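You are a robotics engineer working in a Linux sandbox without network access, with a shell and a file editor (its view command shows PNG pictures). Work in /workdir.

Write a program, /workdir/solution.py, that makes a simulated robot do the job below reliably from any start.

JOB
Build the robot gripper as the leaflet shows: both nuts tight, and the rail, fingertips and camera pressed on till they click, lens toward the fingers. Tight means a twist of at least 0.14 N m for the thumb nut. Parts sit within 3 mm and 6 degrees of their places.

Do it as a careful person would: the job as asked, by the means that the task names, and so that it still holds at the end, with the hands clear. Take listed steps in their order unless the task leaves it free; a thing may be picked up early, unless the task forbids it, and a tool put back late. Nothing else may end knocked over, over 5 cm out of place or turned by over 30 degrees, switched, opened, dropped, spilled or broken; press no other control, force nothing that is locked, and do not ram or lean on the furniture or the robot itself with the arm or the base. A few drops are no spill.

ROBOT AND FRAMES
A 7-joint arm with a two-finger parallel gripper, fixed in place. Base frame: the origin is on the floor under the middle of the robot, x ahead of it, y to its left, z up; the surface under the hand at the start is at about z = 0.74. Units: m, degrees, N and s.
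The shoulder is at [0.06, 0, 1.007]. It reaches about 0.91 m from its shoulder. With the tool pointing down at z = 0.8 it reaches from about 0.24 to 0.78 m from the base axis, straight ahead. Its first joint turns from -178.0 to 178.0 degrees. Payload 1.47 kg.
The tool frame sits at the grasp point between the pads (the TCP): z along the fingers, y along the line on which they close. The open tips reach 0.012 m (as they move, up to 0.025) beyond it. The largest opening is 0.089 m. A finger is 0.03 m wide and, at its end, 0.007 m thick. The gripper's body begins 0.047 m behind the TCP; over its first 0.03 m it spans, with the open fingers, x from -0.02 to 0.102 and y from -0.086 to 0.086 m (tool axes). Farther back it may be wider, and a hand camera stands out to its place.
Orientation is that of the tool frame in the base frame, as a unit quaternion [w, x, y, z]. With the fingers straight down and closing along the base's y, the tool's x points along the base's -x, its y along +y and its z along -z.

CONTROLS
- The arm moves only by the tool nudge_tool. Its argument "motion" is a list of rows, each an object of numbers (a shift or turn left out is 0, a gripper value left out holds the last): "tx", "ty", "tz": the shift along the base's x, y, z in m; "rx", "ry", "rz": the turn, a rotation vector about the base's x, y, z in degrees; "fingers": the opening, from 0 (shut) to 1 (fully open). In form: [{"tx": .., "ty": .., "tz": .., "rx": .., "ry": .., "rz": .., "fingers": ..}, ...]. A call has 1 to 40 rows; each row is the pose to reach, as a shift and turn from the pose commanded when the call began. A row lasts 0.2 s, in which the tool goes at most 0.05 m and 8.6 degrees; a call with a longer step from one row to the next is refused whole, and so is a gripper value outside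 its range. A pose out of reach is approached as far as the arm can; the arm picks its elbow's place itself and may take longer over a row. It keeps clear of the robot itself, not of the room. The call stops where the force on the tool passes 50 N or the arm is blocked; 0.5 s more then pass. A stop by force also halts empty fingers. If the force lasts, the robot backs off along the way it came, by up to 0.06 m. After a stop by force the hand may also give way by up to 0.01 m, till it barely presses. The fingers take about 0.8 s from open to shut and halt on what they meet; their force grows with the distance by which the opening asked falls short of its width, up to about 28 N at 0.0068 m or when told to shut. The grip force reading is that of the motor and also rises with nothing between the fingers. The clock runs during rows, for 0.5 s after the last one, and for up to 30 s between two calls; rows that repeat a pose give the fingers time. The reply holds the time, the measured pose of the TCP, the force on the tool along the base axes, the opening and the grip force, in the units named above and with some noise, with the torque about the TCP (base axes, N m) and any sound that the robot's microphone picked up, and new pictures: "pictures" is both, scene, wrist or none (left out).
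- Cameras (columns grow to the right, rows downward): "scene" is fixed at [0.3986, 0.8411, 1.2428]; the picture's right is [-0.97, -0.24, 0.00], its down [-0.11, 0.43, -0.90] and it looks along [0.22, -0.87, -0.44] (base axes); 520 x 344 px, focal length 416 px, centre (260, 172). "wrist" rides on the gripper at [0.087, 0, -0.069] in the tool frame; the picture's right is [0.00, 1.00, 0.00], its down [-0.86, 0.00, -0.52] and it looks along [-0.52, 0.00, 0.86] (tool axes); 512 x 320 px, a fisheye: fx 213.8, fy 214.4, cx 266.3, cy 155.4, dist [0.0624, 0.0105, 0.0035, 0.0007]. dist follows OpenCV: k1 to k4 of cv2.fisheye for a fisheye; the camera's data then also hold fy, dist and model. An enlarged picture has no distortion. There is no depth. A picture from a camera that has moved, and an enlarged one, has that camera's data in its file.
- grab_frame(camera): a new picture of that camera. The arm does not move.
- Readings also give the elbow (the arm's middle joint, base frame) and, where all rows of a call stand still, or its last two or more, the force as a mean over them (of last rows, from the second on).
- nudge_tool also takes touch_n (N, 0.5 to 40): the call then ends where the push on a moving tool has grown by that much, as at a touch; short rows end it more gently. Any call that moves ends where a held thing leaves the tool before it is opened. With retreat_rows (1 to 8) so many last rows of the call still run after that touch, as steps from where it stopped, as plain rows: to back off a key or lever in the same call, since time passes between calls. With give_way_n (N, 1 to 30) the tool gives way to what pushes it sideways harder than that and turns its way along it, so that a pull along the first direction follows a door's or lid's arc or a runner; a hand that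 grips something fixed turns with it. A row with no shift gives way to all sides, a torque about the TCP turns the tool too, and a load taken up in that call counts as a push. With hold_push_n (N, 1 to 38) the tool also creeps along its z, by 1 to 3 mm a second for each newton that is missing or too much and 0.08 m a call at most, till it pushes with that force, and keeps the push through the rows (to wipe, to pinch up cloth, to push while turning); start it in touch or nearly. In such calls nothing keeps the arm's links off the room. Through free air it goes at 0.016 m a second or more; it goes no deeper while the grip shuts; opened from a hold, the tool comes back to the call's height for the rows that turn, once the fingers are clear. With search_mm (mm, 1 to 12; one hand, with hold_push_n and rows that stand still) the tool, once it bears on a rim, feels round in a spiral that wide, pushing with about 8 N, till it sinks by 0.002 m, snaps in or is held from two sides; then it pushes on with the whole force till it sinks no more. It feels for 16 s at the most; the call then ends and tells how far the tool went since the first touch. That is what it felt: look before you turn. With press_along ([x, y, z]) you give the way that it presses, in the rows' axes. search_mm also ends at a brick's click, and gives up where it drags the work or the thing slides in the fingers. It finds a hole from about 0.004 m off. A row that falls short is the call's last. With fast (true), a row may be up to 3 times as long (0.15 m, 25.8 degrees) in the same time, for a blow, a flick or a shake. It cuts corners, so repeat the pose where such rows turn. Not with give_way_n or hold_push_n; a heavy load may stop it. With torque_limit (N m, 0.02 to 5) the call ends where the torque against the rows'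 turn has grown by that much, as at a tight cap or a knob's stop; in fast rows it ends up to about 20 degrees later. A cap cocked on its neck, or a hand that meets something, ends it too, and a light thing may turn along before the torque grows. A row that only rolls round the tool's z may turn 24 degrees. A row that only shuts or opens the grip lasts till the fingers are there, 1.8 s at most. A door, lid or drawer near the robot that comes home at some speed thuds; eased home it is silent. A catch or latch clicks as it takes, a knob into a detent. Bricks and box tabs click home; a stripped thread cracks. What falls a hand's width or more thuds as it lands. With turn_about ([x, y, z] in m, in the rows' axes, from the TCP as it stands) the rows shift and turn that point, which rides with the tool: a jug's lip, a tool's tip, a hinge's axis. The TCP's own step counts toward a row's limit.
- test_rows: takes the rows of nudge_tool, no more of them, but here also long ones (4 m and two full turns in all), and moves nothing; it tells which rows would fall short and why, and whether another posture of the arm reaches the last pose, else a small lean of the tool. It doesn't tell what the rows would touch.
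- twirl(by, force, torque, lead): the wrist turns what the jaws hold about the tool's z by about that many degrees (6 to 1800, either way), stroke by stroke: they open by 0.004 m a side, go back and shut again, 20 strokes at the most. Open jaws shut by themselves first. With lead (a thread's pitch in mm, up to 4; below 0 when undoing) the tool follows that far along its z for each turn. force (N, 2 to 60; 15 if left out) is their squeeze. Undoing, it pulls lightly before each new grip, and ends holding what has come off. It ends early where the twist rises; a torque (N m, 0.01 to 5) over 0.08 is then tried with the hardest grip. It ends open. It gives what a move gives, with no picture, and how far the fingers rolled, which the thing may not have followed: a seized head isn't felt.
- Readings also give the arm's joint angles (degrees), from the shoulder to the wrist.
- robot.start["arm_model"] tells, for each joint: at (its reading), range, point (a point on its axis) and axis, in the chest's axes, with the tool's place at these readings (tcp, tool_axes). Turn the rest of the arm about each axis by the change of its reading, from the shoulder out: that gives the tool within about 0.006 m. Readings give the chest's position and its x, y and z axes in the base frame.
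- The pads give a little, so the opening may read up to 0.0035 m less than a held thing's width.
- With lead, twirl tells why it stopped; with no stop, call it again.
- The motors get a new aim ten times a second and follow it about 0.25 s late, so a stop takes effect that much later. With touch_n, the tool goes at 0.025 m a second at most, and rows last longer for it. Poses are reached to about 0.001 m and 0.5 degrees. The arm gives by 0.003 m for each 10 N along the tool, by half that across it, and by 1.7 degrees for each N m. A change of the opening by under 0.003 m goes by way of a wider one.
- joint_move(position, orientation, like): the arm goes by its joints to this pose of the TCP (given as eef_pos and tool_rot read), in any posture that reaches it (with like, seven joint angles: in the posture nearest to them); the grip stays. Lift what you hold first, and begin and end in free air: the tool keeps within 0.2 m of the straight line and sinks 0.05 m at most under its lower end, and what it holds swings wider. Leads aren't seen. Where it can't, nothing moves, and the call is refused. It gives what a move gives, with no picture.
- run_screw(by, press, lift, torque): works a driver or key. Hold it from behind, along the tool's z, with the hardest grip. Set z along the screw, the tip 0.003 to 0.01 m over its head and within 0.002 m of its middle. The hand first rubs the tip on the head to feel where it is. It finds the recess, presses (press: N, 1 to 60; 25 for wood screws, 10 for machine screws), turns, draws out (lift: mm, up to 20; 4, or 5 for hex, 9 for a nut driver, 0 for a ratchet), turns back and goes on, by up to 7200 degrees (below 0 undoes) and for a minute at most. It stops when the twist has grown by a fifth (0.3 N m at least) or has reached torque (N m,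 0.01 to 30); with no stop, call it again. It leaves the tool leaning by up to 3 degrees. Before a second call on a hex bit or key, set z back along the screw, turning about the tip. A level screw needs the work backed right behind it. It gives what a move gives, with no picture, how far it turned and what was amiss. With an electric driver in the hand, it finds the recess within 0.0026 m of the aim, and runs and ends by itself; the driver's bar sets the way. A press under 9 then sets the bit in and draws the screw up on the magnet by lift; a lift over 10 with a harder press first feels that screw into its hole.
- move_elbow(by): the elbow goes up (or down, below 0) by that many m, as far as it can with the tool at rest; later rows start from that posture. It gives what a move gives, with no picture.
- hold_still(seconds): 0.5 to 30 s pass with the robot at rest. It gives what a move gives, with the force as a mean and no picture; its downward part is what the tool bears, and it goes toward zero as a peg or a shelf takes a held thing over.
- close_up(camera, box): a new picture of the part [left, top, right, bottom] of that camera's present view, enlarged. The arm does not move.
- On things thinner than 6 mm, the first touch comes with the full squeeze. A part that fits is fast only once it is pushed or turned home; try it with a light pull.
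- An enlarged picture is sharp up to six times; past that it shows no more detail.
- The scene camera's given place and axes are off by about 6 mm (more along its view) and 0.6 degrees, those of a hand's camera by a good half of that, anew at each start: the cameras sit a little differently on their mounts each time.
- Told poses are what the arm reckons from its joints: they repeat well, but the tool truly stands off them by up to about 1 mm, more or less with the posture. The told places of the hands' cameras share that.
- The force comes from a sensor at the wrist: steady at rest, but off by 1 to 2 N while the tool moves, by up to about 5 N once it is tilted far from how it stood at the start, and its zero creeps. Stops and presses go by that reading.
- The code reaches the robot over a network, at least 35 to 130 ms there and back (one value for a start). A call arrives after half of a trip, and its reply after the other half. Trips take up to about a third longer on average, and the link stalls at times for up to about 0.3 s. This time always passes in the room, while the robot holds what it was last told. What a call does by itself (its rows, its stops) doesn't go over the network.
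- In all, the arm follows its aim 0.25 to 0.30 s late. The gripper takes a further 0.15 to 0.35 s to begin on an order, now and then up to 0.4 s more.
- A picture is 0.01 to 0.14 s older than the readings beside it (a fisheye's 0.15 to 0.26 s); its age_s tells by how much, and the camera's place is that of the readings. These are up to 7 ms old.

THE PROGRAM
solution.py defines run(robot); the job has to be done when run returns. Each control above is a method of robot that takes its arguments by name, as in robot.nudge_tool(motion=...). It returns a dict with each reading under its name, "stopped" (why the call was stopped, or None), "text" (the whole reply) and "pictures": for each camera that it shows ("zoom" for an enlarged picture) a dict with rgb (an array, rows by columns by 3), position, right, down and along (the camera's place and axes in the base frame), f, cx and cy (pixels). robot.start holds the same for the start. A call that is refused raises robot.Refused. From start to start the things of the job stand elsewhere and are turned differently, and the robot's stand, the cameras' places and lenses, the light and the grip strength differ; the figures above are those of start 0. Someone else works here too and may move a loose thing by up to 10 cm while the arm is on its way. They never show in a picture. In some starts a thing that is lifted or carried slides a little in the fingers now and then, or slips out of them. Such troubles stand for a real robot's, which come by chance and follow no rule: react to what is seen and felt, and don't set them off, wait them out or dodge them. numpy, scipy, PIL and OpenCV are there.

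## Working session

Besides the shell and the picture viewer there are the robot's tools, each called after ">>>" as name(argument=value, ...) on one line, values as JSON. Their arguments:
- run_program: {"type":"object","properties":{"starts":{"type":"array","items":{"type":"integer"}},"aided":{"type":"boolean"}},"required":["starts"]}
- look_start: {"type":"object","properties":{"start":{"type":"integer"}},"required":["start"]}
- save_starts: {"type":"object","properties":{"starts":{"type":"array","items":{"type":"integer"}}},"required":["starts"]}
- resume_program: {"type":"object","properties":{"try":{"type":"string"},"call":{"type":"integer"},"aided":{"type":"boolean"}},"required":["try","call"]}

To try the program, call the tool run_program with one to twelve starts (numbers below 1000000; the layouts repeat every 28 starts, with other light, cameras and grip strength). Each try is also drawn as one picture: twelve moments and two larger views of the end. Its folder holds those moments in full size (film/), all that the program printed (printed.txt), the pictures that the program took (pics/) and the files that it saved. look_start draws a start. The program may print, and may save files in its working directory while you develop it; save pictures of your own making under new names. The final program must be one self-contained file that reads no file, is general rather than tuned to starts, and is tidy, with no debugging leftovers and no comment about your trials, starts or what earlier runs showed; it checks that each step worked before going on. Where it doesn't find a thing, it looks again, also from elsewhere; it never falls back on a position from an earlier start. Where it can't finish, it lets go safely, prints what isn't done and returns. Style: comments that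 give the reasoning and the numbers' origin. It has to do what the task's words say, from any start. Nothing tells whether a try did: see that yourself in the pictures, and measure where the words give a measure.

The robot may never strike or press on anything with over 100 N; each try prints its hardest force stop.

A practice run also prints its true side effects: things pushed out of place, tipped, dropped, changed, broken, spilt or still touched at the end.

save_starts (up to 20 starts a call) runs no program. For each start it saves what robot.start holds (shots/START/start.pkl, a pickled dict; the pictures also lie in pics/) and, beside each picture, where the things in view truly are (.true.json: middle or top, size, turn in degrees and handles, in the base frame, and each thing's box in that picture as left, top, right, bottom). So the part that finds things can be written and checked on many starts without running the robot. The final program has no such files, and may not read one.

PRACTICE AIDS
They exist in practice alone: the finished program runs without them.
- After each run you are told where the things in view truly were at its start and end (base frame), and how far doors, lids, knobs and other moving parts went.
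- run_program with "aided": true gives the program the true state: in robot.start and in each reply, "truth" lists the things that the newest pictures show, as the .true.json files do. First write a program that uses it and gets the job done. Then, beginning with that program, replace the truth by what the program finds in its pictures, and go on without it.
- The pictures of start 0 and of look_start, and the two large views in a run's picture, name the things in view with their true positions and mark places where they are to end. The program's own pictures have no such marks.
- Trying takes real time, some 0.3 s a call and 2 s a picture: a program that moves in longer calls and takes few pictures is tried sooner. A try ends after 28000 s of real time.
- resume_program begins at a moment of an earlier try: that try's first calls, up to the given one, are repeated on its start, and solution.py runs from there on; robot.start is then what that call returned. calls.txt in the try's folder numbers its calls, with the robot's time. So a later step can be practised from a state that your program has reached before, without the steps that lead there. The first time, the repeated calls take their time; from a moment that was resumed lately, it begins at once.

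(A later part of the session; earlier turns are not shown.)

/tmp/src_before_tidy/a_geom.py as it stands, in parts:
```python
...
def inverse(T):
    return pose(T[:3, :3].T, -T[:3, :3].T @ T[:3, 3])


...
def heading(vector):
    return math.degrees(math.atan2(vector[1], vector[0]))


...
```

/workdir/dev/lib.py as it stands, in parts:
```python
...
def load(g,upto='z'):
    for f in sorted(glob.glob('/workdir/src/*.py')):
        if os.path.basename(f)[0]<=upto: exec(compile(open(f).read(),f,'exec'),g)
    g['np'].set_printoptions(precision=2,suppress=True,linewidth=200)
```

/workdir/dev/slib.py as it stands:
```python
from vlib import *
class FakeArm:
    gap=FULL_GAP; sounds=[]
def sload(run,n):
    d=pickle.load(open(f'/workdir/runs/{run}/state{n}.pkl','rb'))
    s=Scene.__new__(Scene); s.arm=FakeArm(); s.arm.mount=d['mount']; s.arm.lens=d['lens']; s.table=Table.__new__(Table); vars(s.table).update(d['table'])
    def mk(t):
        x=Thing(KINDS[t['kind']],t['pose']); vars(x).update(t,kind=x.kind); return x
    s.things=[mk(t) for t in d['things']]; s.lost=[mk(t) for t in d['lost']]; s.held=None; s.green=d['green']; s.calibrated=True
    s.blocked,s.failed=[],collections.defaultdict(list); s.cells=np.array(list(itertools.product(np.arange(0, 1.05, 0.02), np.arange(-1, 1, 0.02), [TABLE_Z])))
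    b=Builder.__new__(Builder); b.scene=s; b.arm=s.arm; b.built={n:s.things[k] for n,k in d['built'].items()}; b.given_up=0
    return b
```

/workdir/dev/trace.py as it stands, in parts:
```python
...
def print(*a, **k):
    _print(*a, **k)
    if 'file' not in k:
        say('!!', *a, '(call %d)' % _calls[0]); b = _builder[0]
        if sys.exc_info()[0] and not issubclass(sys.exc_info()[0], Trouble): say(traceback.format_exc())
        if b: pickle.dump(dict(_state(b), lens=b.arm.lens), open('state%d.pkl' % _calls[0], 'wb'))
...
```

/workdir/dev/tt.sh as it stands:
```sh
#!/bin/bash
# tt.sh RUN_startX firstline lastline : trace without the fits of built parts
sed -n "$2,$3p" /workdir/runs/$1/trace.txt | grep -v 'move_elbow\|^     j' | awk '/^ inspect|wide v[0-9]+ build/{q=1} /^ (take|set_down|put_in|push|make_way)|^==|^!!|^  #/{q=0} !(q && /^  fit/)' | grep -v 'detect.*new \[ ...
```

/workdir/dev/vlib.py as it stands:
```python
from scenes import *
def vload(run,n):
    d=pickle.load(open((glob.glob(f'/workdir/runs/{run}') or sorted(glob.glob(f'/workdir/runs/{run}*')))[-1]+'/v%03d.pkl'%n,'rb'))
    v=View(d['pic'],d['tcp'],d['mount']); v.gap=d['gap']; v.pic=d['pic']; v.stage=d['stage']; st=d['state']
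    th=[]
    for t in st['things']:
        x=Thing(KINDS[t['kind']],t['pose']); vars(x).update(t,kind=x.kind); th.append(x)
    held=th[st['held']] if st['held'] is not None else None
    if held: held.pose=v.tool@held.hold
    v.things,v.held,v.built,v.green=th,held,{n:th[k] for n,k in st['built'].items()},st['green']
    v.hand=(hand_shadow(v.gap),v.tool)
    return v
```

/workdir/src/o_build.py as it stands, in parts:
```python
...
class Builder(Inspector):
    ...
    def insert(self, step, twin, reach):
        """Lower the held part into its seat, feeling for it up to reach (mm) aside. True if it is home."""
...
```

>>> run_program(starts=[107,108,109,110,115,120,121,127,129,133,134,139])

```text
start 107: the program ran to its end; ended at 1179 s after 411 calls; force stops 0; side effects: none; picture: runs/024_start107/film.png
truly, at the start (base frame, m): mounting foot middle [0.575, 0.055, 0.755], turned -90.0 degrees; palm housing middle [0.498, 0.258, 0.758], turned 60.0 degrees; servo motor middle [0.745, 0.461, 0.767], turned -42.0 degrees; servo crank middle [0.601, 0.323, 0.75], turned -3.0 degrees; finger slider middle [0.704, -0.019, 0.754], turned -41.0 degrees; drive link middle [0.732, 0.103, 0.744], turned 107.0 degrees; gripper finger middle [0.381, -0.17, 0.75], turned -29.0 degrees; finger slider middle [0.55, -0.09, 0.754], turned 180.0 degrees; drive link middle [0.485, -0.147, 0.744], turned 73.0 degrees; gripper finger middle [0.81, -0.255, 0.75], turned 146.0 degrees; camera post middle [0.728, -0.241, 0.791], turned -93.0 degrees; thumb nut middle [0.711, 0.348, 0.747], turned -134.0 degrees; thumb nut middle [0.446, 0.119, 0.747], turned -113.0 degrees; slide rail middle [0.693, 0.2, 0.748], turned 8.0 degrees; rubber fingertip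 middle [0.461, -0.011, 0.756], turned 144.0 degrees; rubber fingertip middle [0.474, -0.27, 0.756], turned 7.0 degrees
truly, at the end (base frame, m): mounting foot middle [0.574, 0.055, 0.755], turned -90.0 degrees; palm housing middle [0.59, 0.055, 0.774], turned -90.0 degrees; servo motor middle [0.575, 0.054, 0.789], turned -90.0 degrees; servo crank middle [0.575, 0.055, 0.813], turned -91.0 degrees; finger slider middle [0.575, -0.006, 0.816], turned -90.0 degrees; drive link middle [0.588, 0.032, 0.816], turned -103.0 degrees; gripper finger middle [0.575, -0.009, 0.854], turned -90.0 degrees; finger slider middle [0.575, 0.116, 0.816], turned 89.0 degrees; drive link middle [0.562, 0.077, 0.816], turned -102.0 degrees; gripper finger middle [0.575, 0.119, 0.854], turned 89.0 degrees; camera post middle [0.627, 0.054, 0.809], turned -90.0 degrees; thumb nut middle [0.574, 0.117, 0.769], turned -165.0 degrees; slide rail middle [0.574, 0.055, 0.8], turned 89.0 degrees; rubber fingertip middle [0.575, 0.11, 0.894], turned 89.0 degrees; rubber fingertip middle [0.575, -0.001, 0.894], turned 88.0 degrees; wrist camera middle [0.633, 0.054, 0.859], turned -90.0 degrees
At the first finger: the finger slid in the fingers.
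While setting a part down: the finger met something where it was to be set down.
At the first finger: the arm fell short of its goal.
At the first finger: the arm fell short of its goal.
At the second fingertip: the fingertip left the fingers.
At the camera: the camera left the fingers.
The gripper is built.

start 108: the program ran to its end; ended at 885 s after 311 calls; force stops 0; side effects: none; picture: runs/024_start108/film.png
truly, at the start (base frame, m): mounting foot middle [0.575, 0.305, 0.755], turned -90.0 degrees; palm housing middle [0.504, 0.589, 0.758], turned 50.0 degrees; servo motor middle [0.629, 0.608, 0.767], turned 142.0 degrees; servo crank middle [0.624, 0.451, 0.75], turned 135.0 degrees; finger slider middle [0.714, 0.342, 0.754], turned -123.0 degrees; drive link middle [0.599, -0.124, 0.744], turned -122.0 degrees; gripper finger middle [0.486, 0.043, 0.75], turned -64.0 degrees; finger slider middle [0.437, 0.255, 0.754], turned -98.0 degrees; drive link middle [0.52, 0.117, 0.744], turned -44.0 degrees; gripper finger middle [0.748, 0.091, 0.75], turned -154.0 degrees; camera post middle [0.733, 0.022, 0.791], turned -66.0 degrees; thumb nut middle [0.544, 0.455, 0.747], turned 109.0 degrees; thumb nut middle [0.425, 0.395, 0.747], turned 118.0 degrees; slide rail middle [0.739, 0.519, 0.748], turned 98.0 degrees; rubber fingertip middle [0.725, 0.218, 0.756], turned 103.0 degrees; rubber fingertip middle [0.571, -0.016, 0.756], turned -80.0 degrees
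truly, at the end (base frame, m): mounting foot middle [0.575, 0.305, 0.755], turned -90.0 degrees; palm housing middle [0.59, 0.305, 0.774], turned -90.0 degrees; servo motor middle [0.574, 0.305, 0.789], turned 90.0 degrees; servo crank middle [0.574, 0.305, 0.813], turned 90.0 degrees; finger slider middle [0.575, 0.367, 0.816], turned 90.0 degrees; drive link middle [0.561, 0.328, 0.816], turned -103.0 degrees; gripper finger middle [0.575, 0.37, 0.854], turned 90.0 degrees; finger slider middle [0.575, 0.244, 0.816], turned -90.0 degrees; drive link middle [0.588, 0.283, 0.816], turned 79.0 degrees; gripper finger middle [0.575, 0.241, 0.854], turned -90.0 degrees; camera post middle [0.627, 0.305, 0.809], turned -90.0 degrees; thumb nut middle [0.575, 0.243, 0.769], turned 79.0 degrees; thumb nut middle [0.575, 0.367, 0.769], turned 81.0 degrees; slide rail middle [0.575, 0.305, 0.8], turned 90.0 degrees; rubber fingertip middle [0.575, 0.361, 0.894], turned 89.0 degrees; rubber fingertip middle [0.575, 0.25, 0.894], turned -91.0 degrees
The gripper is built.

start 109: the program ran to its end; ended at 833 s after 288 calls; force stops 0; side effects: none; picture: runs/024_start109/film.png
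truly, at the start (base frame, m): mounting foot middle [0.422, -0.028, 0.755], turned 91.0 degrees; palm housing middle [0.47, 0.188, 0.758], turned 38.0 degrees; servo motor middle [0.76, 0.358, 0.767], turned 150.0 degrees; servo crank middle [0.663, 0.326, 0.75], turned 138.0 degrees; finger slider middle [0.386, -0.223, 0.754], turned 144.0 degrees; drive link middle [0.638, -0.309, 0.744], turned -172.0 degrees; gripper finger middle [0.612, -0.138, 0.75], turned -164.0 degrees; finger slider middle [0.593, -0.06, 0.754], turned -175.0 degrees; drive link middle [0.776, -0.384, 0.744], turned 157.0 degrees; gripper finger middle [0.546, -0.381, 0.75], turned -26.0 degrees; camera post middle [0.747, -0.296, 0.791], turned -93.0 degrees; thumb nut middle [0.638, 0.138, 0.747], turned 56.0 degrees; thumb nut middle [0.7, 0.052, 0.747], turned -55.0 degrees; slide rail middle [0.737, 0.188, 0.748], turned 79.0 degrees; rubber fingertip middle [0.495, -0.193, 0.756], turned 75.0 degrees; rubber fingertip middle [0.549, -0.19, 0.756], turned -102.0 degrees
truly, at the end (base frame, m): mounting foot middle [0.422, -0.027, 0.755], turned 91.0 degrees; palm housing middle [0.437, -0.027, 0.774], turned -89.0 degrees; servo motor middle [0.422, -0.027, 0.789], turned 91.0 degrees; servo crank middle [0.423, -0.027, 0.813], turned 91.0 degrees; finger slider middle [0.422, -0.089, 0.816], turned -90.0 degrees; drive link middle [0.435, -0.05, 0.816], turned -103.0 degrees; gripper finger middle [0.422, -0.092, 0.854], turned -90.0 degrees; finger slider middle [0.422, 0.034, 0.816], turned 91.0 degrees; drive link middle [0.41, -0.005, 0.816], turned -101.0 degrees; gripper finger middle [0.422, 0.037, 0.854], turned 91.0 degrees; camera post middle [0.474, -0.027, 0.809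], turned -89.0 degrees; thumb nut middle [0.421, 0.035, 0.769], turned -60.0 degrees; slide rail middle [0.422, -0.027, 0.8], turned -89.0 degrees; rubber fingertip middle [0.422, -0.083, 0.894], turned 89.0 degrees; rubber fingertip middle [0.422, 0.028, 0.894], turned -88.0 degrees; wrist camera middle [0.48, -0.027, 0.859], turned -89.0 degrees
The gripper is built.

start 110: the program ran to its end; ended at 916 s after 319 calls; force stops 0; side effects: none; picture: runs/024_start110/film.png
truly, at the start (base frame, m): mounting foot middle [0.625, -0.245, 0.755], turned -90.0 degrees; palm housing middle [0.49, -0.16, 0.758], turned 91.0 degrees; servo motor middle [0.691, -0.114, 0.767], turned 62.0 degrees; servo crank middle [0.613, 0.152, 0.75], turned -58.0 degrees; finger slider middle [0.404, -0.507, 0.754], turned -105.0 degrees; drive link middle [0.673, -0.418, 0.744], turned 148.0 degrees; gripper finger middle [0.744, -0.222, 0.75], turned -29.0 degrees; finger slider middle [0.638, -0.49, 0.754], turned -80.0 degrees; drive link middle [0.636, -0.368, 0.744], turned -9.0 degrees; gripper finger middle [0.46, -0.393, 0.75], turned -172.0 degrees; camera post middle [0.757, -0.508, 0.791], turned -95.0 degrees; thumb nut middle [0.593, 0.03, 0.747], turned 102.0 degrees; thumb nut middle [0.708, 0.018, 0.747], turned -94.0 degrees; slide rail middle [0.776, 0.098, 0.748], turned 9.0 degrees; rubber fingertip middle [0.464, -0.639, 0.756], turned -54.0 degrees; rubber fingertip middle [0.581, -0.472, 0.756], turned 137.0 degrees
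truly, at the end (base frame, m): mounting foot middle [0.625, -0.245, 0.755], turned -90.0 degrees; palm housing middle [0.64, -0.245, 0.774], turned -91.0 degrees; servo motor middle [0.625, -0.245, 0.789], turned 88.0 degrees; servo crank middle [0.625, -0.245, 0.813], turned -92.0 degrees; finger slider middle [0.622, -0.306, 0.816], turned -93.0 degrees; drive link middle [0.637, -0.268, 0.816], turned -106.0 degrees; gripper finger middle [0.63, -0.182, 0.854], turned 87.0 degrees; finger slider middle [0.629, -0.185, 0.816], turned 87.0 degrees; drive link middle [0.614, -0.223, 0.816], turned -107.0 degrees; gripper finger middle [0.622, -0.309, 0.854], turned -93.0 degrees; camera post middle [0.677, -0.246, 0.809], turned -91.0 degrees; thumb nut middle [0.625, -0.183, 0.769], turned -130.0 degrees; slide rail middle [0.625, -0.245, 0.8], turned -94.0 degrees; rubber fingertip middle [0.629, -0.191, 0.894], turned -93.0 degrees; rubber fingertip middle [0.622, -0.3, 0.894], turned 86.0 degrees; wrist camera middle [0.683, -0.246, 0.859], turned -91.0 degrees
The gripper is built.

start 115: the program ran to its end; ended at 855 s after 293 calls; force stops 0; side effects: none; picture: runs/024_start115/film.png
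truly, at the start (base frame, m): mounting foot middle [0.492, 0.137, 0.755], turned -4.0 degrees; palm housing middle [0.421, 0.319, 0.758], turned 67.0 degrees; servo motor middle [0.575, 0.479, 0.767], turned 154.0 degrees; servo crank middle [0.538, 0.375, 0.75], turned -173.0 degrees; finger slider middle [0.447, -0.295, 0.754], turned -56.0 degrees; drive link middle [0.614, -0.22, 0.744], turned -78.0 degrees; gripper finger middle [0.649, -0.044, 0.75], turned 122.0 degrees; finger slider middle [0.721, -0.232, 0.754], turned -14.0 degrees; drive link middle [0.58, -0.296, 0.744], turned -68.0 degrees; gripper finger middle [0.636, -0.093, 0.75], turned 140.0 degrees; camera post middle [0.759, -0.135, 0.791], turned -91.0 degrees; thumb nut middle [0.608, 0.027, 0.747], turned -159.0 degrees; thumb nut middle [0.64, 0.423, 0.747], turned 98.0 degrees; slide rail middle [0.652, 0.282, 0.748], turned 102.0 degrees; rubber fingertip middle [0.527, -0.132, 0.756], turned -153.0 degrees; rubber fingertip middle [0.475, -0.035, 0.756], turned -70.0 degrees
truly, at the end (base frame, m): mounting foot middle [0.492, 0.138, 0.755], turned -4.0 degrees; palm housing middle [0.494, 0.153, 0.774], turned -4.0 degrees; servo motor middle [0.493, 0.138, 0.789], turned 176.0 degrees; servo crank middle [0.493, 0.138, 0.813], turned 176.0 degrees; finger slider middle [0.554, 0.134, 0.816], turned -4.0 degrees; drive link middle [0.47, 0.127, 0.816], turned -16.0 degrees; gripper finger middle [0.557, 0.134, 0.854], turned -4.0 degrees; finger slider middle [0.433, 0.142, 0.816], turned 176.0 degrees; drive link middle [0.516, 0.15, 0.816], turned -16.0 degrees; gripper finger middle [0.429, 0.142, 0.854], turned 176.0 degrees; camera post middle [0.497, 0.19, 0.809], turned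 -4.0 degrees; thumb nut middle [0.554, 0.133, 0.769], turned -162.0 degrees; thumb nut middle [0.43, 0.142, 0.769], turned 75.0 degrees; slide rail middle [0.493, 0.138, 0.8], turned -4.0 degrees; rubber fingertip middle [0.548, 0.135, 0.894], turned 176.0 degrees; rubber fingertip middle [0.438, 0.142, 0.894], turned -5.0 degrees
At the first slider: the slider left the fingers.
The gripper is built.

start 120: the program ran to its end; ended at 886 s after 313 calls; force stops 0; side effects: none; picture: runs/024_start120/film.png
truly, at the start (base frame, m): mounting foot middle [0.575, 0.105, 0.755], turned -90.0 degrees; palm housing middle [0.553, 0.403, 0.758], turned 79.0 degrees; servo motor middle [0.518, 0.269, 0.767], turned 5.0 degrees; servo crank middle [0.646, 0.292, 0.75], turned -138.0 degrees; finger slider middle [0.701, -0.306, 0.754], turned -158.0 degrees; drive link middle [0.543, -0.196, 0.744], turned -12.0 degrees; gripper finger middle [0.68, 0.062, 0.75], turned 150.0 degrees; finger slider middle [0.469, -0.163, 0.754], turned 170.0 degrees; drive link middle [0.424, -0.03, 0.744], turned -53.0 degrees; gripper finger middle [0.416, 0.062, 0.75], turned -38.0 degrees; camera post middle [0.732, -0.174, 0.791], turned -90.0 degrees; thumb nut middle [0.625, -0.038, 0.747], turned 99.0 degrees; thumb nut middle [0.749, 0.048, 0.747], turned -104.0 degrees; slide rail middle [0.749, 0.313, 0.748], turned -87.0 degrees; rubber fingertip middle [0.726, 0.172, 0.756], turned -105.0 degrees; rubber fingertip middle [0.539, -0.028, 0.756], turned 162.0 degrees
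truly, at the end (base frame, m): mounting foot middle [0.575, 0.105, 0.755], turned -90.0 degrees; palm housing middle [0.591, 0.105, 0.774], turned -90.0 degrees; servo motor middle [0.576, 0.105, 0.789], turned -90.0 degrees; servo crank middle [0.576, 0.104, 0.813], turned -90.0 degrees; finger slider middle [0.576, 0.166, 0.816], turned 90.0 degrees; drive link middle [0.589, 0.082, 0.816], turned 77.0 degrees; gripper finger middle [0.576, 0.169, 0.854], turned 90.0 degrees; finger slider middle [0.576, 0.043, 0.816], turned -90.0 degrees; drive link middle [0.563, 0.127, 0.816], turned 77.0 degrees; gripper finger middle [0.576, 0.04, 0.854], turned -90.0 degrees; camera post middle [0.628, 0.105, 0.809], turned -90.0 degrees; thumb nut middle [0.575, 0.167, 0.769], turned -162.0 degrees; slide rail middle [0.575, 0.105, 0.8], turned -90.0 degrees; rubber fingertip middle [0.576, 0.16, 0.894], turned -91.0 degrees; rubber fingertip middle [0.576, 0.049, 0.894], turned -91.0 degrees; wrist camera middle [0.634, 0.105, 0.859], turned -91.0 degrees
At the first fingertip: the fingers did not close on the fingertip.
At the first fingertip: the fingertip is not where it was.
The gripper is built.

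start 121: the program ran to its end; ended at 1039 s after 335 calls; force stops 0; side effects: none; picture: runs/024_start121/film.png
truly, at the start (base frame, m): mounting foot middle [0.469, 0.126, 0.755], turned 125.0 degrees; palm housing middle [0.602, 0.315, 0.758], turned 172.0 degrees; servo motor middle [0.602, 0.2, 0.767], turned -88.0 degrees; servo crank middle [0.704, 0.197, 0.75], turned -107.0 degrees; finger slider middle [0.491, -0.042, 0.754], turned 96.0 degrees; drive link middle [0.455, -0.361, 0.744], turned 136.0 degrees; gripper finger middle [0.63, -0.163, 0.75], turned 114.0 degrees; finger slider middle [0.431, -0.065, 0.754], turned 123.0 degrees; drive link middle [0.655, -0.229, 0.744], turned 163.0 degrees; gripper finger middle [0.605, -0.085, 0.75], turned -68.0 degrees; camera post middle [0.758, -0.224, 0.791], turned -90.0 degrees; thumb nut middle [0.72, 0.335, 0.747], turned -140.0 degrees; thumb nut middle [0.782, 0.322, 0.747], turned -75.0 degrees; slide rail middle [0.697, 0.073, 0.748], turned -130.0 degrees; rubber fingertip middle [0.661, -0.363, 0.756], turned -119.0 degrees; rubber fingertip middle [0.688, -0.278, 0.756], turned 49.0 degrees
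truly, at the end (base frame, m): mounting foot middle [0.468, 0.125, 0.755], turned 125.0 degrees; palm housing middle [0.481, 0.133, 0.774], turned -55.0 degrees; servo motor middle [0.469, 0.124, 0.789], turned -55.0 degrees; servo crank middle [0.469, 0.124, 0.813], turned -55.0 degrees; finger slider middle [0.504, 0.075, 0.816], turned -54.0 degrees; drive link middle [0.493, 0.114, 0.816], turned 113.0 degrees; gripper finger middle [0.432, 0.176, 0.854], turned 125.0 degrees; finger slider middle [0.434, 0.174, 0.816], turned 125.0 degrees; drive link middle [0.446, 0.135, 0.816], turned 113.0 degrees; gripper finger middle [0.506, 0.072, 0.854], turned -54.0 degrees; camera post middle [0.511, 0.155, 0.809], turned -55.0 degrees; thumb nut middle [0.432, 0.175, 0.769], turned -129.0 degrees; slide rail middle [0.468, 0.125, 0.8], turned 125.0 degrees; rubber fingertip middle [0.437, 0.169, 0.894], turned -57.0 degrees; rubber fingertip middle [0.501, 0.08, 0.894], turned 126.0 degrees; wrist camera middle [0.516, 0.158, 0.859], turned -55.0 degrees
At the first nut: the nut left the fingers.
At the first finger: the finger left the fingers.
The gripper is built.

start 127: the program ran to its end; ended at 893 s after 319 calls; force stops 0; side effects: none; picture: runs/024_start127/film.png
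truly, at the start (base frame, m): mounting foot middle [0.484, -0.01, 0.755], turned 179.0 degrees; palm housing middle [0.654, 0.161, 0.758], turned -94.0 degrees; servo motor middle [0.779, 0.357, 0.767], turned 8.0 degrees; servo crank middle [0.584, 0.357, 0.75], turned -141.0 degrees; finger slider middle [0.495, -0.389, 0.754], turned -93.0 degrees; drive link middle [0.603, -0.46, 0.744], turned -54.0 degrees; gripper finger middle [0.589, -0.258, 0.75], turned -145.0 degrees; finger slider middle [0.623, -0.18, 0.754], turned -164.0 degrees; drive link middle [0.484, -0.132, 0.744], turned -116.0 degrees; gripper finger middle [0.772, -0.06, 0.75], turned 23.0 degrees; camera post middle [0.808, -0.314, 0.791], turned -89.0 degrees; thumb nut middle [0.579, 0.153, 0.747], turned -96.0 degrees; thumb nut middle [0.474, 0.149, 0.747], turned 113.0 degrees; slide rail middle [0.639, -0.038, 0.748], turned -93.0 degrees; rubber fingertip middle [0.741, 0.063, 0.756], turned -93.0 degrees; rubber fingertip middle [0.579, -0.105, 0.756], turned 161.0 degrees
truly, at the end (base frame, m): mounting foot middle [0.484, -0.009, 0.755], turned 179.0 degrees; palm housing middle [0.484, -0.024, 0.774], turned 179.0 degrees; servo motor middle [0.484, -0.009, 0.789], turned -1.0 degrees; servo crank middle [0.484, -0.009, 0.813], turned -1.0 degrees; finger slider middle [0.545, -0.01, 0.816], turned -2.0 degrees; drive link middle [0.507, 0.003, 0.816], turned -13.0 degrees; gripper finger middle [0.42, -0.007, 0.854], turned 179.0 degrees; finger slider middle [0.423, -0.007, 0.816], turned 179.0 degrees; drive link middle [0.461, -0.022, 0.816], turned 165.0 degrees; gripper finger middle [0.548, -0.01, 0.854], turned -2.0 degrees; camera post middle [0.483, -0.062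, 0.809], turned 179.0 degrees; thumb nut middle [0.422, -0.008, 0.769], turned -130.0 degrees; thumb nut middle [0.546, -0.011, 0.769], turned 74.0 degrees; slide rail middle [0.484, -0.009, 0.8], turned -1.0 degrees; rubber fingertip middle [0.539, -0.01, 0.894], turned 177.0 degrees; rubber fingertip middle [0.429, -0.007, 0.894], turned -180.0 degrees
At the crank: the fingers did not close on the crank.
At the crank: the crank is not where it was.
The gripper is built.

start 129: the program ran to its end; ended at 958 s after 330 calls; force stops 0; side effects: none; picture: runs/024_start129/film.png
truly, at the start (base frame, m): mounting foot middle [0.581, 0.07, 0.755], turned -94.0 degrees; palm housing middle [0.428, 0.284, 0.758], turned 63.0 degrees; servo motor middle [0.526, 0.45, 0.767], turned -1.0 degrees; servo crank middle [0.643, 0.267, 0.75], turned -17.0 degrees; finger slider middle [0.658, -0.178, 0.754], turned 176.0 degrees; drive link middle [0.461, 0.007, 0.744], turned 80.0 degrees; gripper finger middle [0.427, 0.127, 0.75], turned -39.0 degrees; finger slider middle [0.58, 0.199, 0.754], turned 158.0 degrees; drive link middle [0.576, -0.201, 0.744], turned -105.0 degrees; gripper finger middle [0.698, -0.285, 0.75], turned 21.0 degrees; camera post middle [0.754, -0.203, 0.791], turned -88.0 degrees; thumb nut middle [0.544, 0.361, 0.747], turned 22.0 degrees; thumb nut middle [0.699, 0.027, 0.747], turned 102.0 degrees; slide rail middle [0.806, 0.344, 0.748], turned -166.0 degrees; rubber fingertip middle [0.5, -0.148, 0.756], turned -179.0 degrees; rubber fingertip middle [0.883, -0.234, 0.756], turned 117.0 degrees
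truly, at the end (base frame, m): mounting foot middle [0.581, 0.069, 0.755], turned -94.0 degrees; palm housing middle [0.596, 0.069, 0.774], turned -94.0 degrees; servo motor middle [0.581, 0.07, 0.789], turned -94.0 degrees; servo crank middle [0.581, 0.07, 0.813], turned -93.0 degrees; finger slider middle [0.577, 0.009, 0.816], turned -95.0 degrees; drive link middle [0.593, 0.047, 0.816], turned 74.0 degrees; gripper finger middle [0.577, 0.006, 0.854], turned -95.0 degrees; finger slider middle [0.585, 0.131, 0.816], turned 86.0 degrees; drive link middle [0.57, 0.093, 0.816], turned 73.0 degrees; gripper finger middle [0.586, 0.134, 0.854], turned 86.0 degrees; camera post middle [0.633, 0.066, 0.809], turned -94.0 degrees; thumb nut middle [0.585, 0.131, 0.769], turned -34.0 degrees; slide rail middle [0.581, 0.07, 0.8], turned -94.0 degrees; rubber fingertip middle [0.577, 0.015, 0.894], turned -97.0 degrees; rubber fingertip middle [0.585, 0.125, 0.894], turned 86.0 degrees; wrist camera middle [0.639, 0.066, 0.859], turned -95.0 degrees
The gripper is built.

start 133: the program ran to its end; ended at 1117 s after 416 calls; force stops 0; side effects: none; picture: runs/024_start133/film.png
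truly, at the start (base frame, m): mounting foot middle [0.575, -0.095, 0.755], turned -90.0 degrees; palm housing middle [0.523, 0.093, 0.758], turned 150.0 degrees; servo motor middle [0.659, 0.323, 0.767], turned -35.0 degrees; servo crank middle [0.642, 0.254, 0.75], turned -116.0 degrees; finger slider middle [0.722, -0.43, 0.754], turned -129.0 degrees; drive link middle [0.401, -0.018, 0.744], turned -116.0 degrees; gripper finger middle [0.409, -0.293, 0.75], turned 76.0 degrees; finger slider middle [0.599, -0.31, 0.754], turned 83.0 degrees; drive link middle [0.441, -0.538, 0.744], turned -37.0 degrees; gripper finger middle [0.441, -0.118, 0.75], turned -19.0 degrees; camera post middle [0.74, -0.347, 0.791], turned -90.0 degrees; thumb nut middle [0.585, -0.233, 0.747], turned 53.0 degrees; thumb nut middle [0.674, -0.092, 0.747], turned 11.0 degrees; slide rail middle [0.685, 0.116, 0.748], turned -113.0 degrees; rubber fingertip middle [0.736, -0.089, 0.756], turned 32.0 degrees; rubber fingertip middle [0.549, -0.417, 0.756], turned 140.0 degrees
truly, at the end (base frame, m): mounting foot middle [0.575, -0.095, 0.755], turned -90.0 degrees; palm housing middle [0.59, -0.095, 0.774], turned -90.0 degrees; servo motor middle [0.575, -0.096, 0.789], turned 90.0 degrees; servo crank middle [0.575, -0.095, 0.813], turned -91.0 degrees; finger slider middle [0.575, -0.034, 0.816], turned 90.0 degrees; drive link middle [0.562, -0.072, 0.816], turned -102.0 degrees; gripper finger middle [0.575, -0.16, 0.854], turned -90.0 degrees; finger slider middle [0.575, -0.157, 0.816], turned -90.0 degrees; drive link middle [0.588, -0.118, 0.816], turned 76.0 degrees; gripper finger middle [0.575, -0.03, 0.854], turned 90.0 degrees; camera post middle [0.627, -0.095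, 0.809], turned -90.0 degrees; thumb nut middle [0.575, -0.033, 0.769], turned -6.0 degrees; slide rail middle [0.575, -0.095, 0.8], turned 90.0 degrees; rubber fingertip middle [0.575, -0.151, 0.894], turned 87.0 degrees; rubber fingertip middle [0.575, -0.039, 0.894], turned 90.0 degrees; wrist camera middle [0.633, -0.095, 0.859], turned -90.0 degrees
At the second nut: the fingers did not close on the nut.
At the second nut: the nut is not where it was.
At the servo: the servo left the fingers.
At the servo: the servo left the fingers.
At the servo: the servo left the fingers.
At the camera: the camera left the fingers.
The gripper is built.

start 134: the program ran to its end; ended at 842 s after 295 calls; force stops 0; side effects: none; picture: runs/024_start134/film.png
truly, at the start (base frame, m): mounting foot middle [0.575, 0.005, 0.755], turned -90.0 degrees; palm housing middle [0.615, 0.447, 0.758], turned 160.0 degrees; servo motor middle [0.48, 0.084, 0.767], turned -112.0 degrees; servo crank middle [0.701, 0.038, 0.75], turned 16.0 degrees; finger slider middle [0.535, -0.2, 0.754], turned -177.0 degrees; drive link middle [0.681, -0.034, 0.744], turned 49.0 degrees; gripper finger middle [0.443, -0.172, 0.75], turned 92.0 degrees; finger slider middle [0.343, -0.235, 0.754], turned -46.0 degrees; drive link middle [0.603, -0.3, 0.744], turned 130.0 degrees; gripper finger middle [0.454, -0.048, 0.75], turned -54.0 degrees; camera post middle [0.723, -0.262, 0.791], turned -81.0 degrees; thumb nut middle [0.587, 0.225, 0.747], turned -29.0 degrees; thumb nut middle [0.655, 0.161, 0.747], turned 21.0 degrees; slide rail middle [0.735, 0.195, 0.748], turned -90.0 degrees; rubber fingertip middle [0.452, -0.347, 0.756], turned -72.0 degrees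; rubber fingertip middle [0.584, -0.433, 0.756], turned -16.0 degrees
truly, at the end (base frame, m): mounting foot middle [0.575, 0.005, 0.755], turned -90.0 degrees; palm housing middle [0.59, 0.006, 0.774], turned -90.0 degrees; servo motor middle [0.575, 0.006, 0.789], turned -90.0 degrees; servo crank middle [0.575, 0.006, 0.813], turned 91.0 degrees; finger slider middle [0.575, 0.067, 0.816], turned 90.0 degrees; drive link middle [0.562, 0.028, 0.816], turned 78.0 degrees; gripper finger middle [0.576, -0.059, 0.854], turned -90.0 degrees; finger slider middle [0.575, -0.056, 0.816], turned -90.0 degrees; drive link middle [0.588, -0.017, 0.816], turned -102.0 degrees; gripper finger middle [0.575, 0.07, 0.854], turned 90.0 degrees; camera post middle [0.627, 0.006, 0.809], turned -90.0 degrees; thumb nut middle [0.575, -0.057, 0.769], turned -67.0 degrees; thumb nut middle [0.575, 0.067, 0.769], turned 8.0 degrees; slide rail middle [0.575, 0.005, 0.8], turned -89.0 degrees; rubber fingertip middle [0.576, -0.05, 0.894], turned -91.0 degrees; rubber fingertip middle [0.575, 0.061, 0.894], turned 88.0 degrees
At the housing: the fingers did not close on the housing.
At the housing: the housing is not where it was.
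The gripper is built.

start 139: the program ran to its end; ended at 849 s after 285 calls; force stops 0; side effects: none; picture: runs/024_start139/film.png
truly, at the start (base frame, m): mounting foot middle [0.462, 0.088, 0.755], turned -35.0 degrees; palm housing middle [0.483, 0.327, 0.758], turned 89.0 degrees; servo motor middle [0.607, 0.222, 0.767], turned 159.0 degrees; servo crank middle [0.64, 0.351, 0.75], turned -41.0 degrees; finger slider middle [0.675, 0.122, 0.754], turned -81.0 degrees; drive link middle [0.688, -0.335, 0.744], turned 125.0 degrees; gripper finger middle [0.748, 0.047, 0.75], turned 154.0 degrees; finger slider middle [0.479, -0.24, 0.754], turned 177.0 degrees; drive link middle [0.666, 0.042, 0.744], turned -106.0 degrees; gripper finger middle [0.796, -0.26, 0.75], turned -55.0 degrees; camera post middle [0.683, -0.202, 0.791], turned -81.0 degrees; thumb nut middle [0.568, 0.421, 0.747], turned -112.0 degrees; thumb nut middle [0.567, 0.335, 0.747], turned 115.0 degrees; slide rail middle [0.753, 0.256, 0.748], turned -93.0 degrees; rubber fingertip middle [0.429, -0.164, 0.756], turned 59.0 degrees; rubber fingertip middle [0.483, -0.167, 0.756], turned -96.0 degrees
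truly, at the end (base frame, m): mounting foot middle [0.461, 0.088, 0.755], turned -35.0 degrees; palm housing middle [0.471, 0.101, 0.774], turned -35.0 degrees; servo motor middle [0.462, 0.088, 0.789], turned 146.0 degrees; servo crank middle [0.462, 0.088, 0.813], turned -34.0 degrees; finger slider middle [0.512, 0.054, 0.816], turned -34.0 degrees; drive link middle [0.437, 0.091, 0.816], turned 133.0 degrees; gripper finger middle [0.409, 0.125, 0.854], turned 147.0 degrees; finger slider middle [0.411, 0.123, 0.816], turned 147.0 degrees; drive link middle [0.487, 0.086, 0.816], turned 133.0 degrees; gripper finger middle [0.515, 0.052, 0.854], turned -34.0 degrees; camera post middle [0.493, 0.131, 0.809], turned -35.0 degrees; thumb nut middle [0.411, 0.124, 0.769], turned 42.0 degrees; slide rail middle [0.462, 0.088, 0.8], turned 146.0 degrees; rubber fingertip middle [0.507, 0.057, 0.894], turned 145.0 degrees; rubber fingertip middle [0.416, 0.12, 0.895], turned -33.0 degrees; wrist camera middle [0.496, 0.136, 0.859], turned -35.0 degrees
At the second nut: the nut left the fingers.
The gripper is built.
```

```bash
cd /workdir; ls runs/024_start110 | grep -v '^v[0-9]\|^state' ; cat > /tmp/t5.py <<'E'
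import sys; sys.path.insert(0,'/workdir/dev')
from slib import *
run=sys.argv[1]
for f in sorted(glob.glob(f'/workdir/runs/{run}/state*.pkl'),key=lambda f:int(re.findall(r'state(\d+)',f)[0])):
    d=pickle.load(open(f,'rb')); B={n:d['things'][k]['pose'] for n,k in d['built'].items()}
    if 'foot' not in B: continue
    yaw=lambda n: (heading((inverse(B['foot'])@B[n])[:3,0])+90)%180-90
    print(re.findall(r'state(\d+)',f)[0],list(B)[-1],'|',' '.join(f'{n} {yaw(n):.1f}' for n in ('housing','servo','rail','crank','first slider','second slider') if n in B))
E
python /tmp/t5.py 024_start110
```

```text
calls.txt
film
film.png
pics
printed.txt
solution.py
trace.txt
14 foot | 
27 housing | housing 0.0
47 first nut | housing -0.4
67 second nut | housing -0.5
81 servo | housing -0.4 servo -0.4
95 rail | housing -0.4 servo -0.9 rail -1.0
108 crank | housing -0.4 servo -0.8 rail -1.0 crank -0.6
123 first slider | housing -1.4 servo -2.5 rail -3.1 crank -1.0 first slider -1.7
133 first slider | housing -1.4 servo -2.5 rail -3.1 crank -1.0 first slider -1.7
146 second slider | housing -1.6 servo -3.2 rail -3.6 crank -1.7 first slider -1.7 second slider -3.6
159 first link | housing -1.6 servo -3.2 rail -3.6 crank -1.4 first slider -2.7 second slider -3.6
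169 first link | housing -1.6 servo -3.2 rail -3.6 crank -1.4 first slider -2.7 second slider -3.6
182 second link | housing -1.3 servo -3.1 rail -3.6 crank -1.6 first slider -2.7 second slider -3.4
195 second link | housing -1.3 servo -3.1 rail -3.6 crank -1.6 first slider -2.7 second slider -3.4
209 first finger | housing -0.4 servo -2.9 rail -3.5 crank -1.0 first slider -3.7 second slider -3.6
219 first finger | housing -0.4 servo -2.9 rail -3.5 crank -1.0 first slider -3.7 second slider -3.6
232 first finger | housing -0.4 servo -2.9 rail -3.5 crank -1.0 first slider -3.7 second slider -3.6
246 second finger | housing -0.3 servo -2.4 rail -3.6 crank -1.4 first slider -3.7 second slider -3.0
260 first fingertip | housing -0.3 servo -2.5 rail -3.5 crank -3.6 first slider -3.5 second slider -2.5
275 second fingertip | housing -0.7 servo -3.6 rail -3.5 crank -2.2 first slider -3.7 second slider -2.9
288 second fingertip | housing -0.7 servo -3.6 rail -3.5 crank -2.2 first slider -3.7 second slider -2.9
303 post | housing -0.5 servo -3.4 rail -3.3 crank -2.1 first slider -3.6 second slider -2.9
319 camera | housing 0.0 servo -2.3 rail -3.1 crank -1.0 first slider -2.3 second slider -3.2
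```

View /workdir/runs/024_start110/film.png

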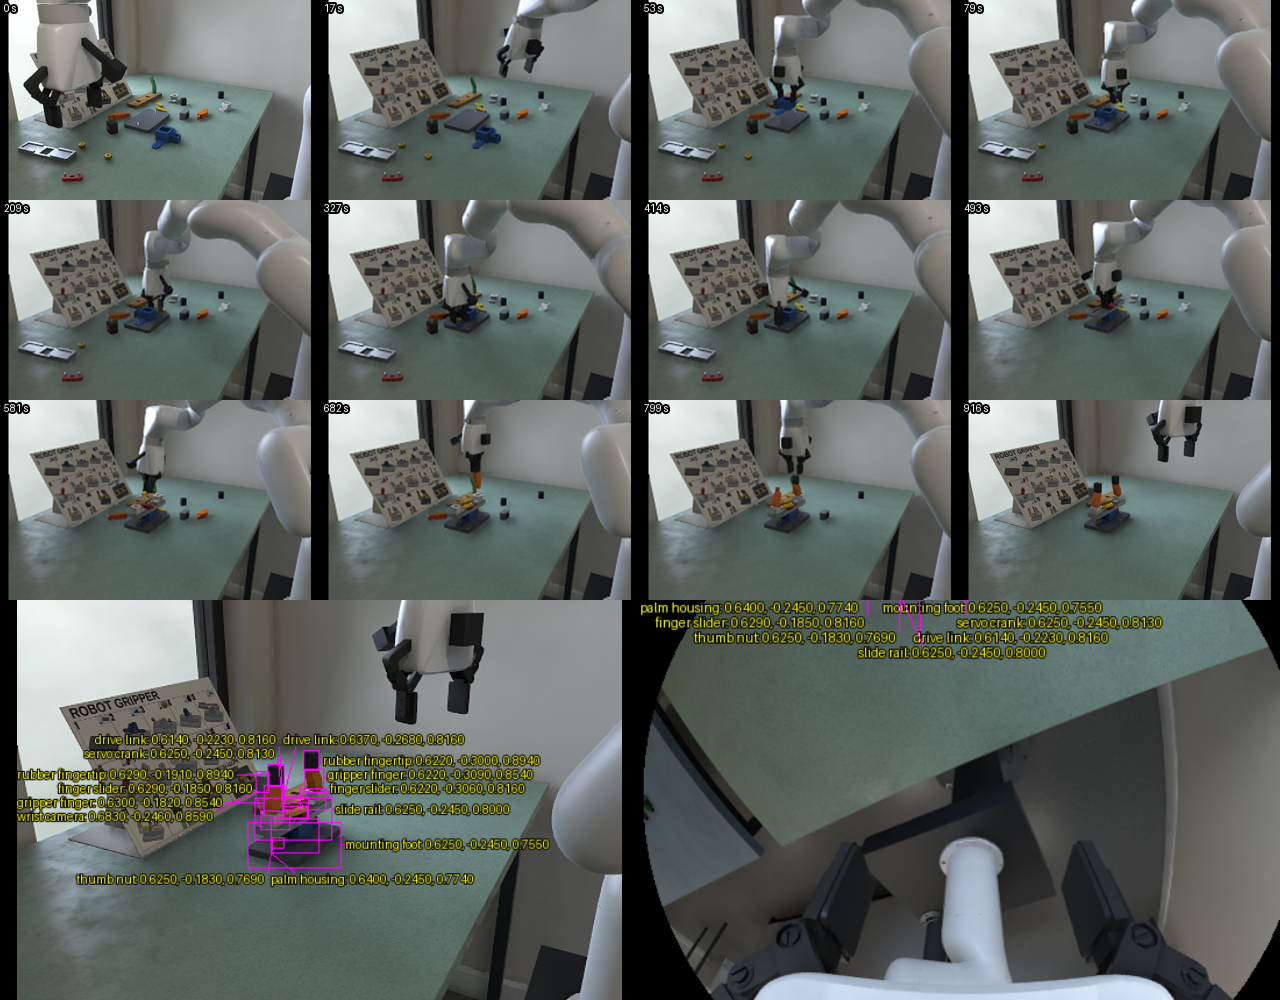

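```bash
cd /workdir && a=$(grep -n '^== first slider' runs/024_start110/trace.txt | head -1 | cut -d: -f1); W=190 dev/tt.sh 024_start110 $((a-24)) $((a+60)); for r in runs/02[234]_start*; do r=$(basename $r); echo -n "$r: "; python /tmp/t5.py $r | awk -F'|' '{print $2}' | grep rail | awk '{printf "%s ",$6} END{print ""}' | cut -c1-150; done
```

```text
 take crank cost0.3 w18 lean0 tcp[0 0 26.7]
 #96 t476 19r d[-10.8 393.1 -31.6] f0.30 -> went[-11.2 393.7 -31.9] z821.5 F[0.4 -0.1 -0.3] gap26.4
 wide v33 crank: share 0.97 n183 d[0.7 -0.1 -0] r[0 0 -0.1]
 #98 t479 14r d[-0.6 -0.4 -55] touch_n=4 -> went[0.2 -0.4 -55] z766.5 F[0.1 0 -0.2] gap26.4
 #99 t481 1r d[0 0 0] f0.00 -> went[-0.1 0 0] z766.5 F[0.1 0.2 -0.4] gap17.7
 put_in crank 
 #100 t485 14r d[11.7 -397.1 102.9] -> went[11.2 -397.2 102.5] z869.0 F[0.4 0.1 -0.4] gap17.7
 wide v34 build: share 0.84 n341 d[-0.6 0.7 0.5] r[0 0 0.3]
 wide v34 crank: share 0.88 n121 d[0.5 0.1 -0.3] r[-0.1 1.6 0.2]
 #102 t486 2r d[0.9 0.5 -17.9] -> went[0.6 0.3 -17.9] z851.1 F[0.2 -0.1 -0.5] gap17.7
 wide v35 build: share 0.88 n301 d[0.1 0.4 0.6] r[0 0 0]
 wide v35 crank: share 0.86 n117 d[0.4 0 -0.4] r[-0.2 0.4 0.1]
 #104 t488 1r d[0.1 0.2 -4] -> went[0.9 0.3 -3.7] z847.4 F[0.3 0 -0.2] gap17.7
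 #105 t492 19r d[-0.1 0 -23] touch_n=4 -> went[-0.1 0.2 -18.3] z829.1 F[-0.4 0.1 0.9] gap17.7 STOP row 19: touch
 #106 t493 1r d[0 0 0] f0.30 -> went[-0.6 -0.4 0.3] z829.4 F[0.2 0 0.1] gap26.9
 #107 t495 3r d[0.2 -0.1 35.2] -> went[0.6 -0.1 35] z864.4 F[0.3 0.1 -0.4] gap26.9
 inspect crank
 wide v36 build: share 0.86 n548 d[0 0.4 0.8] r[0 0 0]
== first slider try 0 (call 108) cpu 31
 take slider cost0.3 w30 lean0 tcp[10 0 38.57]
 #109 t500 16r d[-224.3 -272 -30.8] f0.44 -> went[-224.2 -272.1 -30.7] z833.7 F[0.4 -0.2 -0.4] gap38.8
 wide v37 slider: share 0.89 n203 d[0 -1.3 -0] r[0 0 -0.1]
 #111 t504 14r d[-1.3 0.4 -55] touch_n=4 -> went[-1.5 0.7 -55.7] z778.0 F[0.4 0.1 -0.1] gap38.8
 #112 t506 1r d[0 0 0] f0.00 -> went[-0.1 -0.2 0.2] z778.2 F[0.4 -0.2 0] gap29.9
 put_in first slider 
 #113 t509 12r d[222.8 200.8 95.4] -> went[223 201 95.5] z873.7 F[0.3 0.1 -0.4] gap29.9
 wide v38 build: share 0.70 n304 d[0.4 -0.4 -1.3] r[0 0 -0.5]
 wide v38 slider: share 0.92 n108 d[0.9 -0.2 -1.2] r[-0.4 0.3 -0.1]
 #115 t511 2r d[-0.8 -1.7 -18.2] -> went[-0.8 -2.1 -18.3] z855.4 F[0.3 0 -0.8] gap29.9
 wide v39 build: share 0.73 n333 d[-0.5 0 0.2] r[0 0 -0.1]
 wide v39 slider: share 0.96 n114 d[0.2 0.1 0.3] r[-0.3 -0.2 0.3]
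 #117 t512 2r d[0.1 1 -4] -> went[0.2 1.4 -4.1] z851.3 F[0.3 0.2 -0.2] gap29.9
 #118 t515 12r d[0 0 -14.9] touch_n=4 -> went[0.1 -0.4 -5.3] z846.0 F[0.4 -0.2 0] gap29.9 STOP row 9: touch
 #119 t520 3r d[0 0 0] push=9 search_mm=3 -> went[-3.4 -0.2 -5.8] z840.2 F[1.2 0 0.5] gap29.9 STOP row 3: SANK {'since': [-0.0033, 0.0002, -0.0056]}
 #120 t521 2r d[0 0.6 0.3] touch_n=3 -> went[0 0 0] z840.2 F[0.5 0.4 0.4] gap29.9
 #121 t522 1r d[0 0 0] f0.44 -> went[0 0.1 -0.1] z840.1 F[0.1 0.1 -0.2] gap39.3
 #122 t523 3r d[-0.1 -0.1 34.8] -> went[0.6 0.1 35.9] z876.0 F[0.2 -0.1 -0.4] gap39.3
 inspect first slider
 wide v40 build: share 0.56 n444 d[0.2 -2.8 -0.3] r[0 0 -1]
022_start59: -0.1 -0.1 -0.1 -0.1 -0.1 -0.0 -0.0 -0.0 -0.0 -0.0 -0.0 -0.0 -0.0 -0.1 -0.1 -0.1 0.0 0.0 0.0 0.0 -0.0 -0.0 -0.0 -0.0 -0.0 -0.0 -0.0 -0.0 -0.0 0.0 0.0 -
022_start65: -0.7 -0.7 -0.8 -1.0 -1.0 -1.0 -1.0 -1.0 -1.0 -0.9 -1.0 -1.0 -1.0 -1.1 -1.1 -1.1 -1.1 -1.1 -1.1 -1.1 -1.1 -1.1 -1.1 -1.1 -1.1 -1.1 -1.1 -1.1 -1.1 -1.1 
022_start66: 0.5 0.5 0.6 0.5 0.5 0.7 0.7 0.7 0.7 0.8 0.4 0.4 0.5 0.5 0.5 
022_start68: -0.8 -0.8 -0.9 -1.1 -1.1 -1.1 -1.1 -1.1 -1.2 -1.2 -1.2 -1.2 -1.2 -1.1 -1.0 -1.0 -1.3 -1.2 -1.2 
022_start69: 0.6 0.6 0.6 0.4 0.4 0.3 0.3 0.3 0.3 0.3 0.3 0.3 0.3 0.3 0.3 0.3 0.4 
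022_start70: -0.6 -0.6 -0.6 -0.2 -0.2 -0.2 -0.3 -0.3 0.4 -0.6 -0.8 -0.8 -0.6 
022_start71: 0.1 0.1 -0.1 -0.2 -0.2 -0.2 -0.2 -0.2 -0.2 -0.2 -0.2 -0.2 -0.2 0.1 
022_start73: 0.2 0.2 0.2 0.3 0.3 0.3 0.3 0.3 0.3 0.3 0.4 0.4 0.4 0.4 0.4 0.4 0.4 0.4 0.4 0.4 0.4 0.4 0.5 0.5 0.4 0.4 0.4 0.4 0.4 0.4 0.4 0.4 0.4 0.4 0.4 0.4 0.4 0.
022_start75: 0.2 0.2 0.1 0.1 -0.4 -0.3 -0.1 -0.1 -0.1 -0.1 -0.4 -0.4 -0.5 -0.5 -0.5 
022_start77: -0.3 -0.3 -0.5 -0.5 -0.7 -0.7 -0.8 -0.8 -0.8 -0.8 -0.8 -0.8 -0.4 -0.5 -0.7 -0.7 -0.7 -0.8 -0.8 -0.8 -0.7 
022_start78: -1.2 -1.2 -2.4 -2.7 -2.7 -2.4 -2.4 -2.4 -2.4 -2.7 -2.9 -2.8 -2.8 0.5 0.5 0.5 0.5 0.5 0.5 0.3 0.5 0.4 0.4 0.5 0.5 0.5 0.5 0.5 0.5 0.5 0.4 0.5 
022_start83: -0.1 -0.1 -0.0 0.6 0.6 0.6 0.6 0.6 0.5 0.2 0.2 0.2 0.1 
023_start100: -0.7 -0.7 0.1 0.2 0.2 0.2 0.2 0.1 0.1 0.4 0.4 0.0 0.0 0.1 0.1 0.1 0.1 0.1 0.0 
023_start102: 0.4 0.4 0.4 0.9 1.2 1.2 0.8 0.8 0.8 1.1 0.6 0.8 0.8 0.7 0.8 
023_start104: -0.0 -0.0 -0.0 -0.2 -0.2 -0.2 -0.2 0.4 0.4 0.5 0.5 -0.1 -0.1 -0.1 -0.1 -0.1 -0.2 -0.2 -0.2 -0.2 
023_start84: -0.3 -0.3 -0.3 -0.5 -0.5 -0.5 -0.2 -0.2 -0.2 -0.2 -0.2 -0.2 -0.4 -0.4 -0.4 
023_start85: -0.2 -0.2 -0.0 -0.4 -0.4 -0.4 -1.1 -1.1 -0.1 -0.1 -0.3 -0.3 -0.3 -0.3 -0.3 -0.3 
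023_start86: -0.3 -0.3 -0.3 -0.3 -0.3 -0.4 -0.4 -0.4 -0.4 -0.4 -0.4 -0.4 -0.4 -0.4 -0.4 -0.4 -0.4 -0.4 -0.4 -0.4 -0.0 -0.0 -0.4 
023_start88: 0.3 0.3 0.3 -0.2 -0.3 -0.3 -0.3 -0.3 -0.3 -0.3 -0.3 -0.3 -0.3 -0.3 -0.3 -0.2 
023_start89: -0.4 -0.4 -0.5 -0.0 -0.0 -0.0 -0.0 -0.0 -0.0 -0.0 -0.4 -0.4 -0.4 -0.7 
023_start90: -0.1 -0.1 -0.2 -0.2 -0.1 -0.1 -0.1 -0.1 -0.2 -0.1 -0.1 -0.1 -0.1 -0.1 -0.1 -0.1 -0.1 -0.1 -0.1 -0.1 -0.1 -0.1 -0.1 -0.1 -0.1 -0.2 
023_start91: 0.6 0.6 0.8 0.5 0.5 0.5 0.5 0.6 0.6 0.6 0.6 0.6 0.7 0.7 0.6 0.7 0.7 0.6 
023_start92: 0.8 0.8 0.6 0.7 0.7 0.7 0.7 0.7 0.7 0.7 0.8 0.8 0.6 0.6 0.6 0.6 0.6 0.6 0.6 0.6 0.6 0.6 0.6 0.6 0.6 0.6 0.6 0.6 0.6 0.6 0.6 0.6 0.6 0.5 0.5 0.5 
023_start95: 0.9 0.9 0.9 1.3 1.3 1.3 1.3 1.3 0.8 0.8 1.3 1.0 1.0 1.0 1.0 1.0 
024_start107: -0.1 -0.1 -0.1 -0.0 -0.0 -0.0 -0.0 -0.0 -0.0 -0.3 -0.3 -0.3 -0.3 -0.3 -0.2 -0.2 -0.2 -0.3 -0.4 -0.4 -0.3 -0.3 -0.3 -0.3 -0.3 -0.3 -0.3 
024_start108: -0.3 -0.3 -0.3 -0.2 -0.2 -0.2 -0.2 -0.2 -0.2 -0.2 -0.3 -0.3 -0.2 
024_start109: 0.0 0.0 0.0 -0.1 -0.1 -0.1 -0.1 -0.4 -0.4 -0.0 -0.2 -0.2 -0.2 -0.1 
024_start110: -1.0 -1.0 -3.1 -3.1 -3.6 -3.6 -3.6 -3.6 -3.6 -3.5 -3.5 -3.5 -3.6 -3.5 -3.5 -3.5 -3.3 -3.1 
024_start115: 0.1 0.1 0.1 0.2 0.2 0.2 0.2 0.2 0.2 0.2 0.2 0.2 0.2 0.2 0.2 0.2 
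024_start120: 0.1 0.1 0.0 -0.3 -0.3 -0.3 -0.3 -0.3 -0.3 0.4 0.4 0.4 0.4 0.4 0.4 0.0 0.3 -0.1 
024_start121: 0.1 0.1 0.0 -0.0 -0.0 -0.0 -0.0 -0.1 -0.1 -0.1 -0.1 -0.1 -0.1 -0.1 -0.1 
024_start127: -0.1 -0.1 0.1 0.1 0.1 0.1 0.0 -0.0 -0.0 -0.0 0.7 0.7 -0.0 -0.0 -0.1 -0.1 0.4 0.0 
024_start129: 0.2 0.2 0.2 0.2 0.3 0.3 0.3 0.3 0.3 0.2 0.4 0.4 0.4 0.3 0.3 0.8 0.4 
024_start133: 0.1 0.1 -0.0 -0.0 -0.3 -0.3 -0.3 -0.3 -0.3 -0.3 -0.4 -0.4 -0.4 -0.4 -0.4 -0.4 -0.4 
024_start134: 0.3 0.3 0.4 0.5 0.5 0.5 0.5 0.5 0.5 0.3 0.4 1.0 0.5 
024_start139: 0.2 0.2 0.2 1.2 2.0 2.0 2.0 2.0 2.0 1.9 1.9 1.9 1.7 
```

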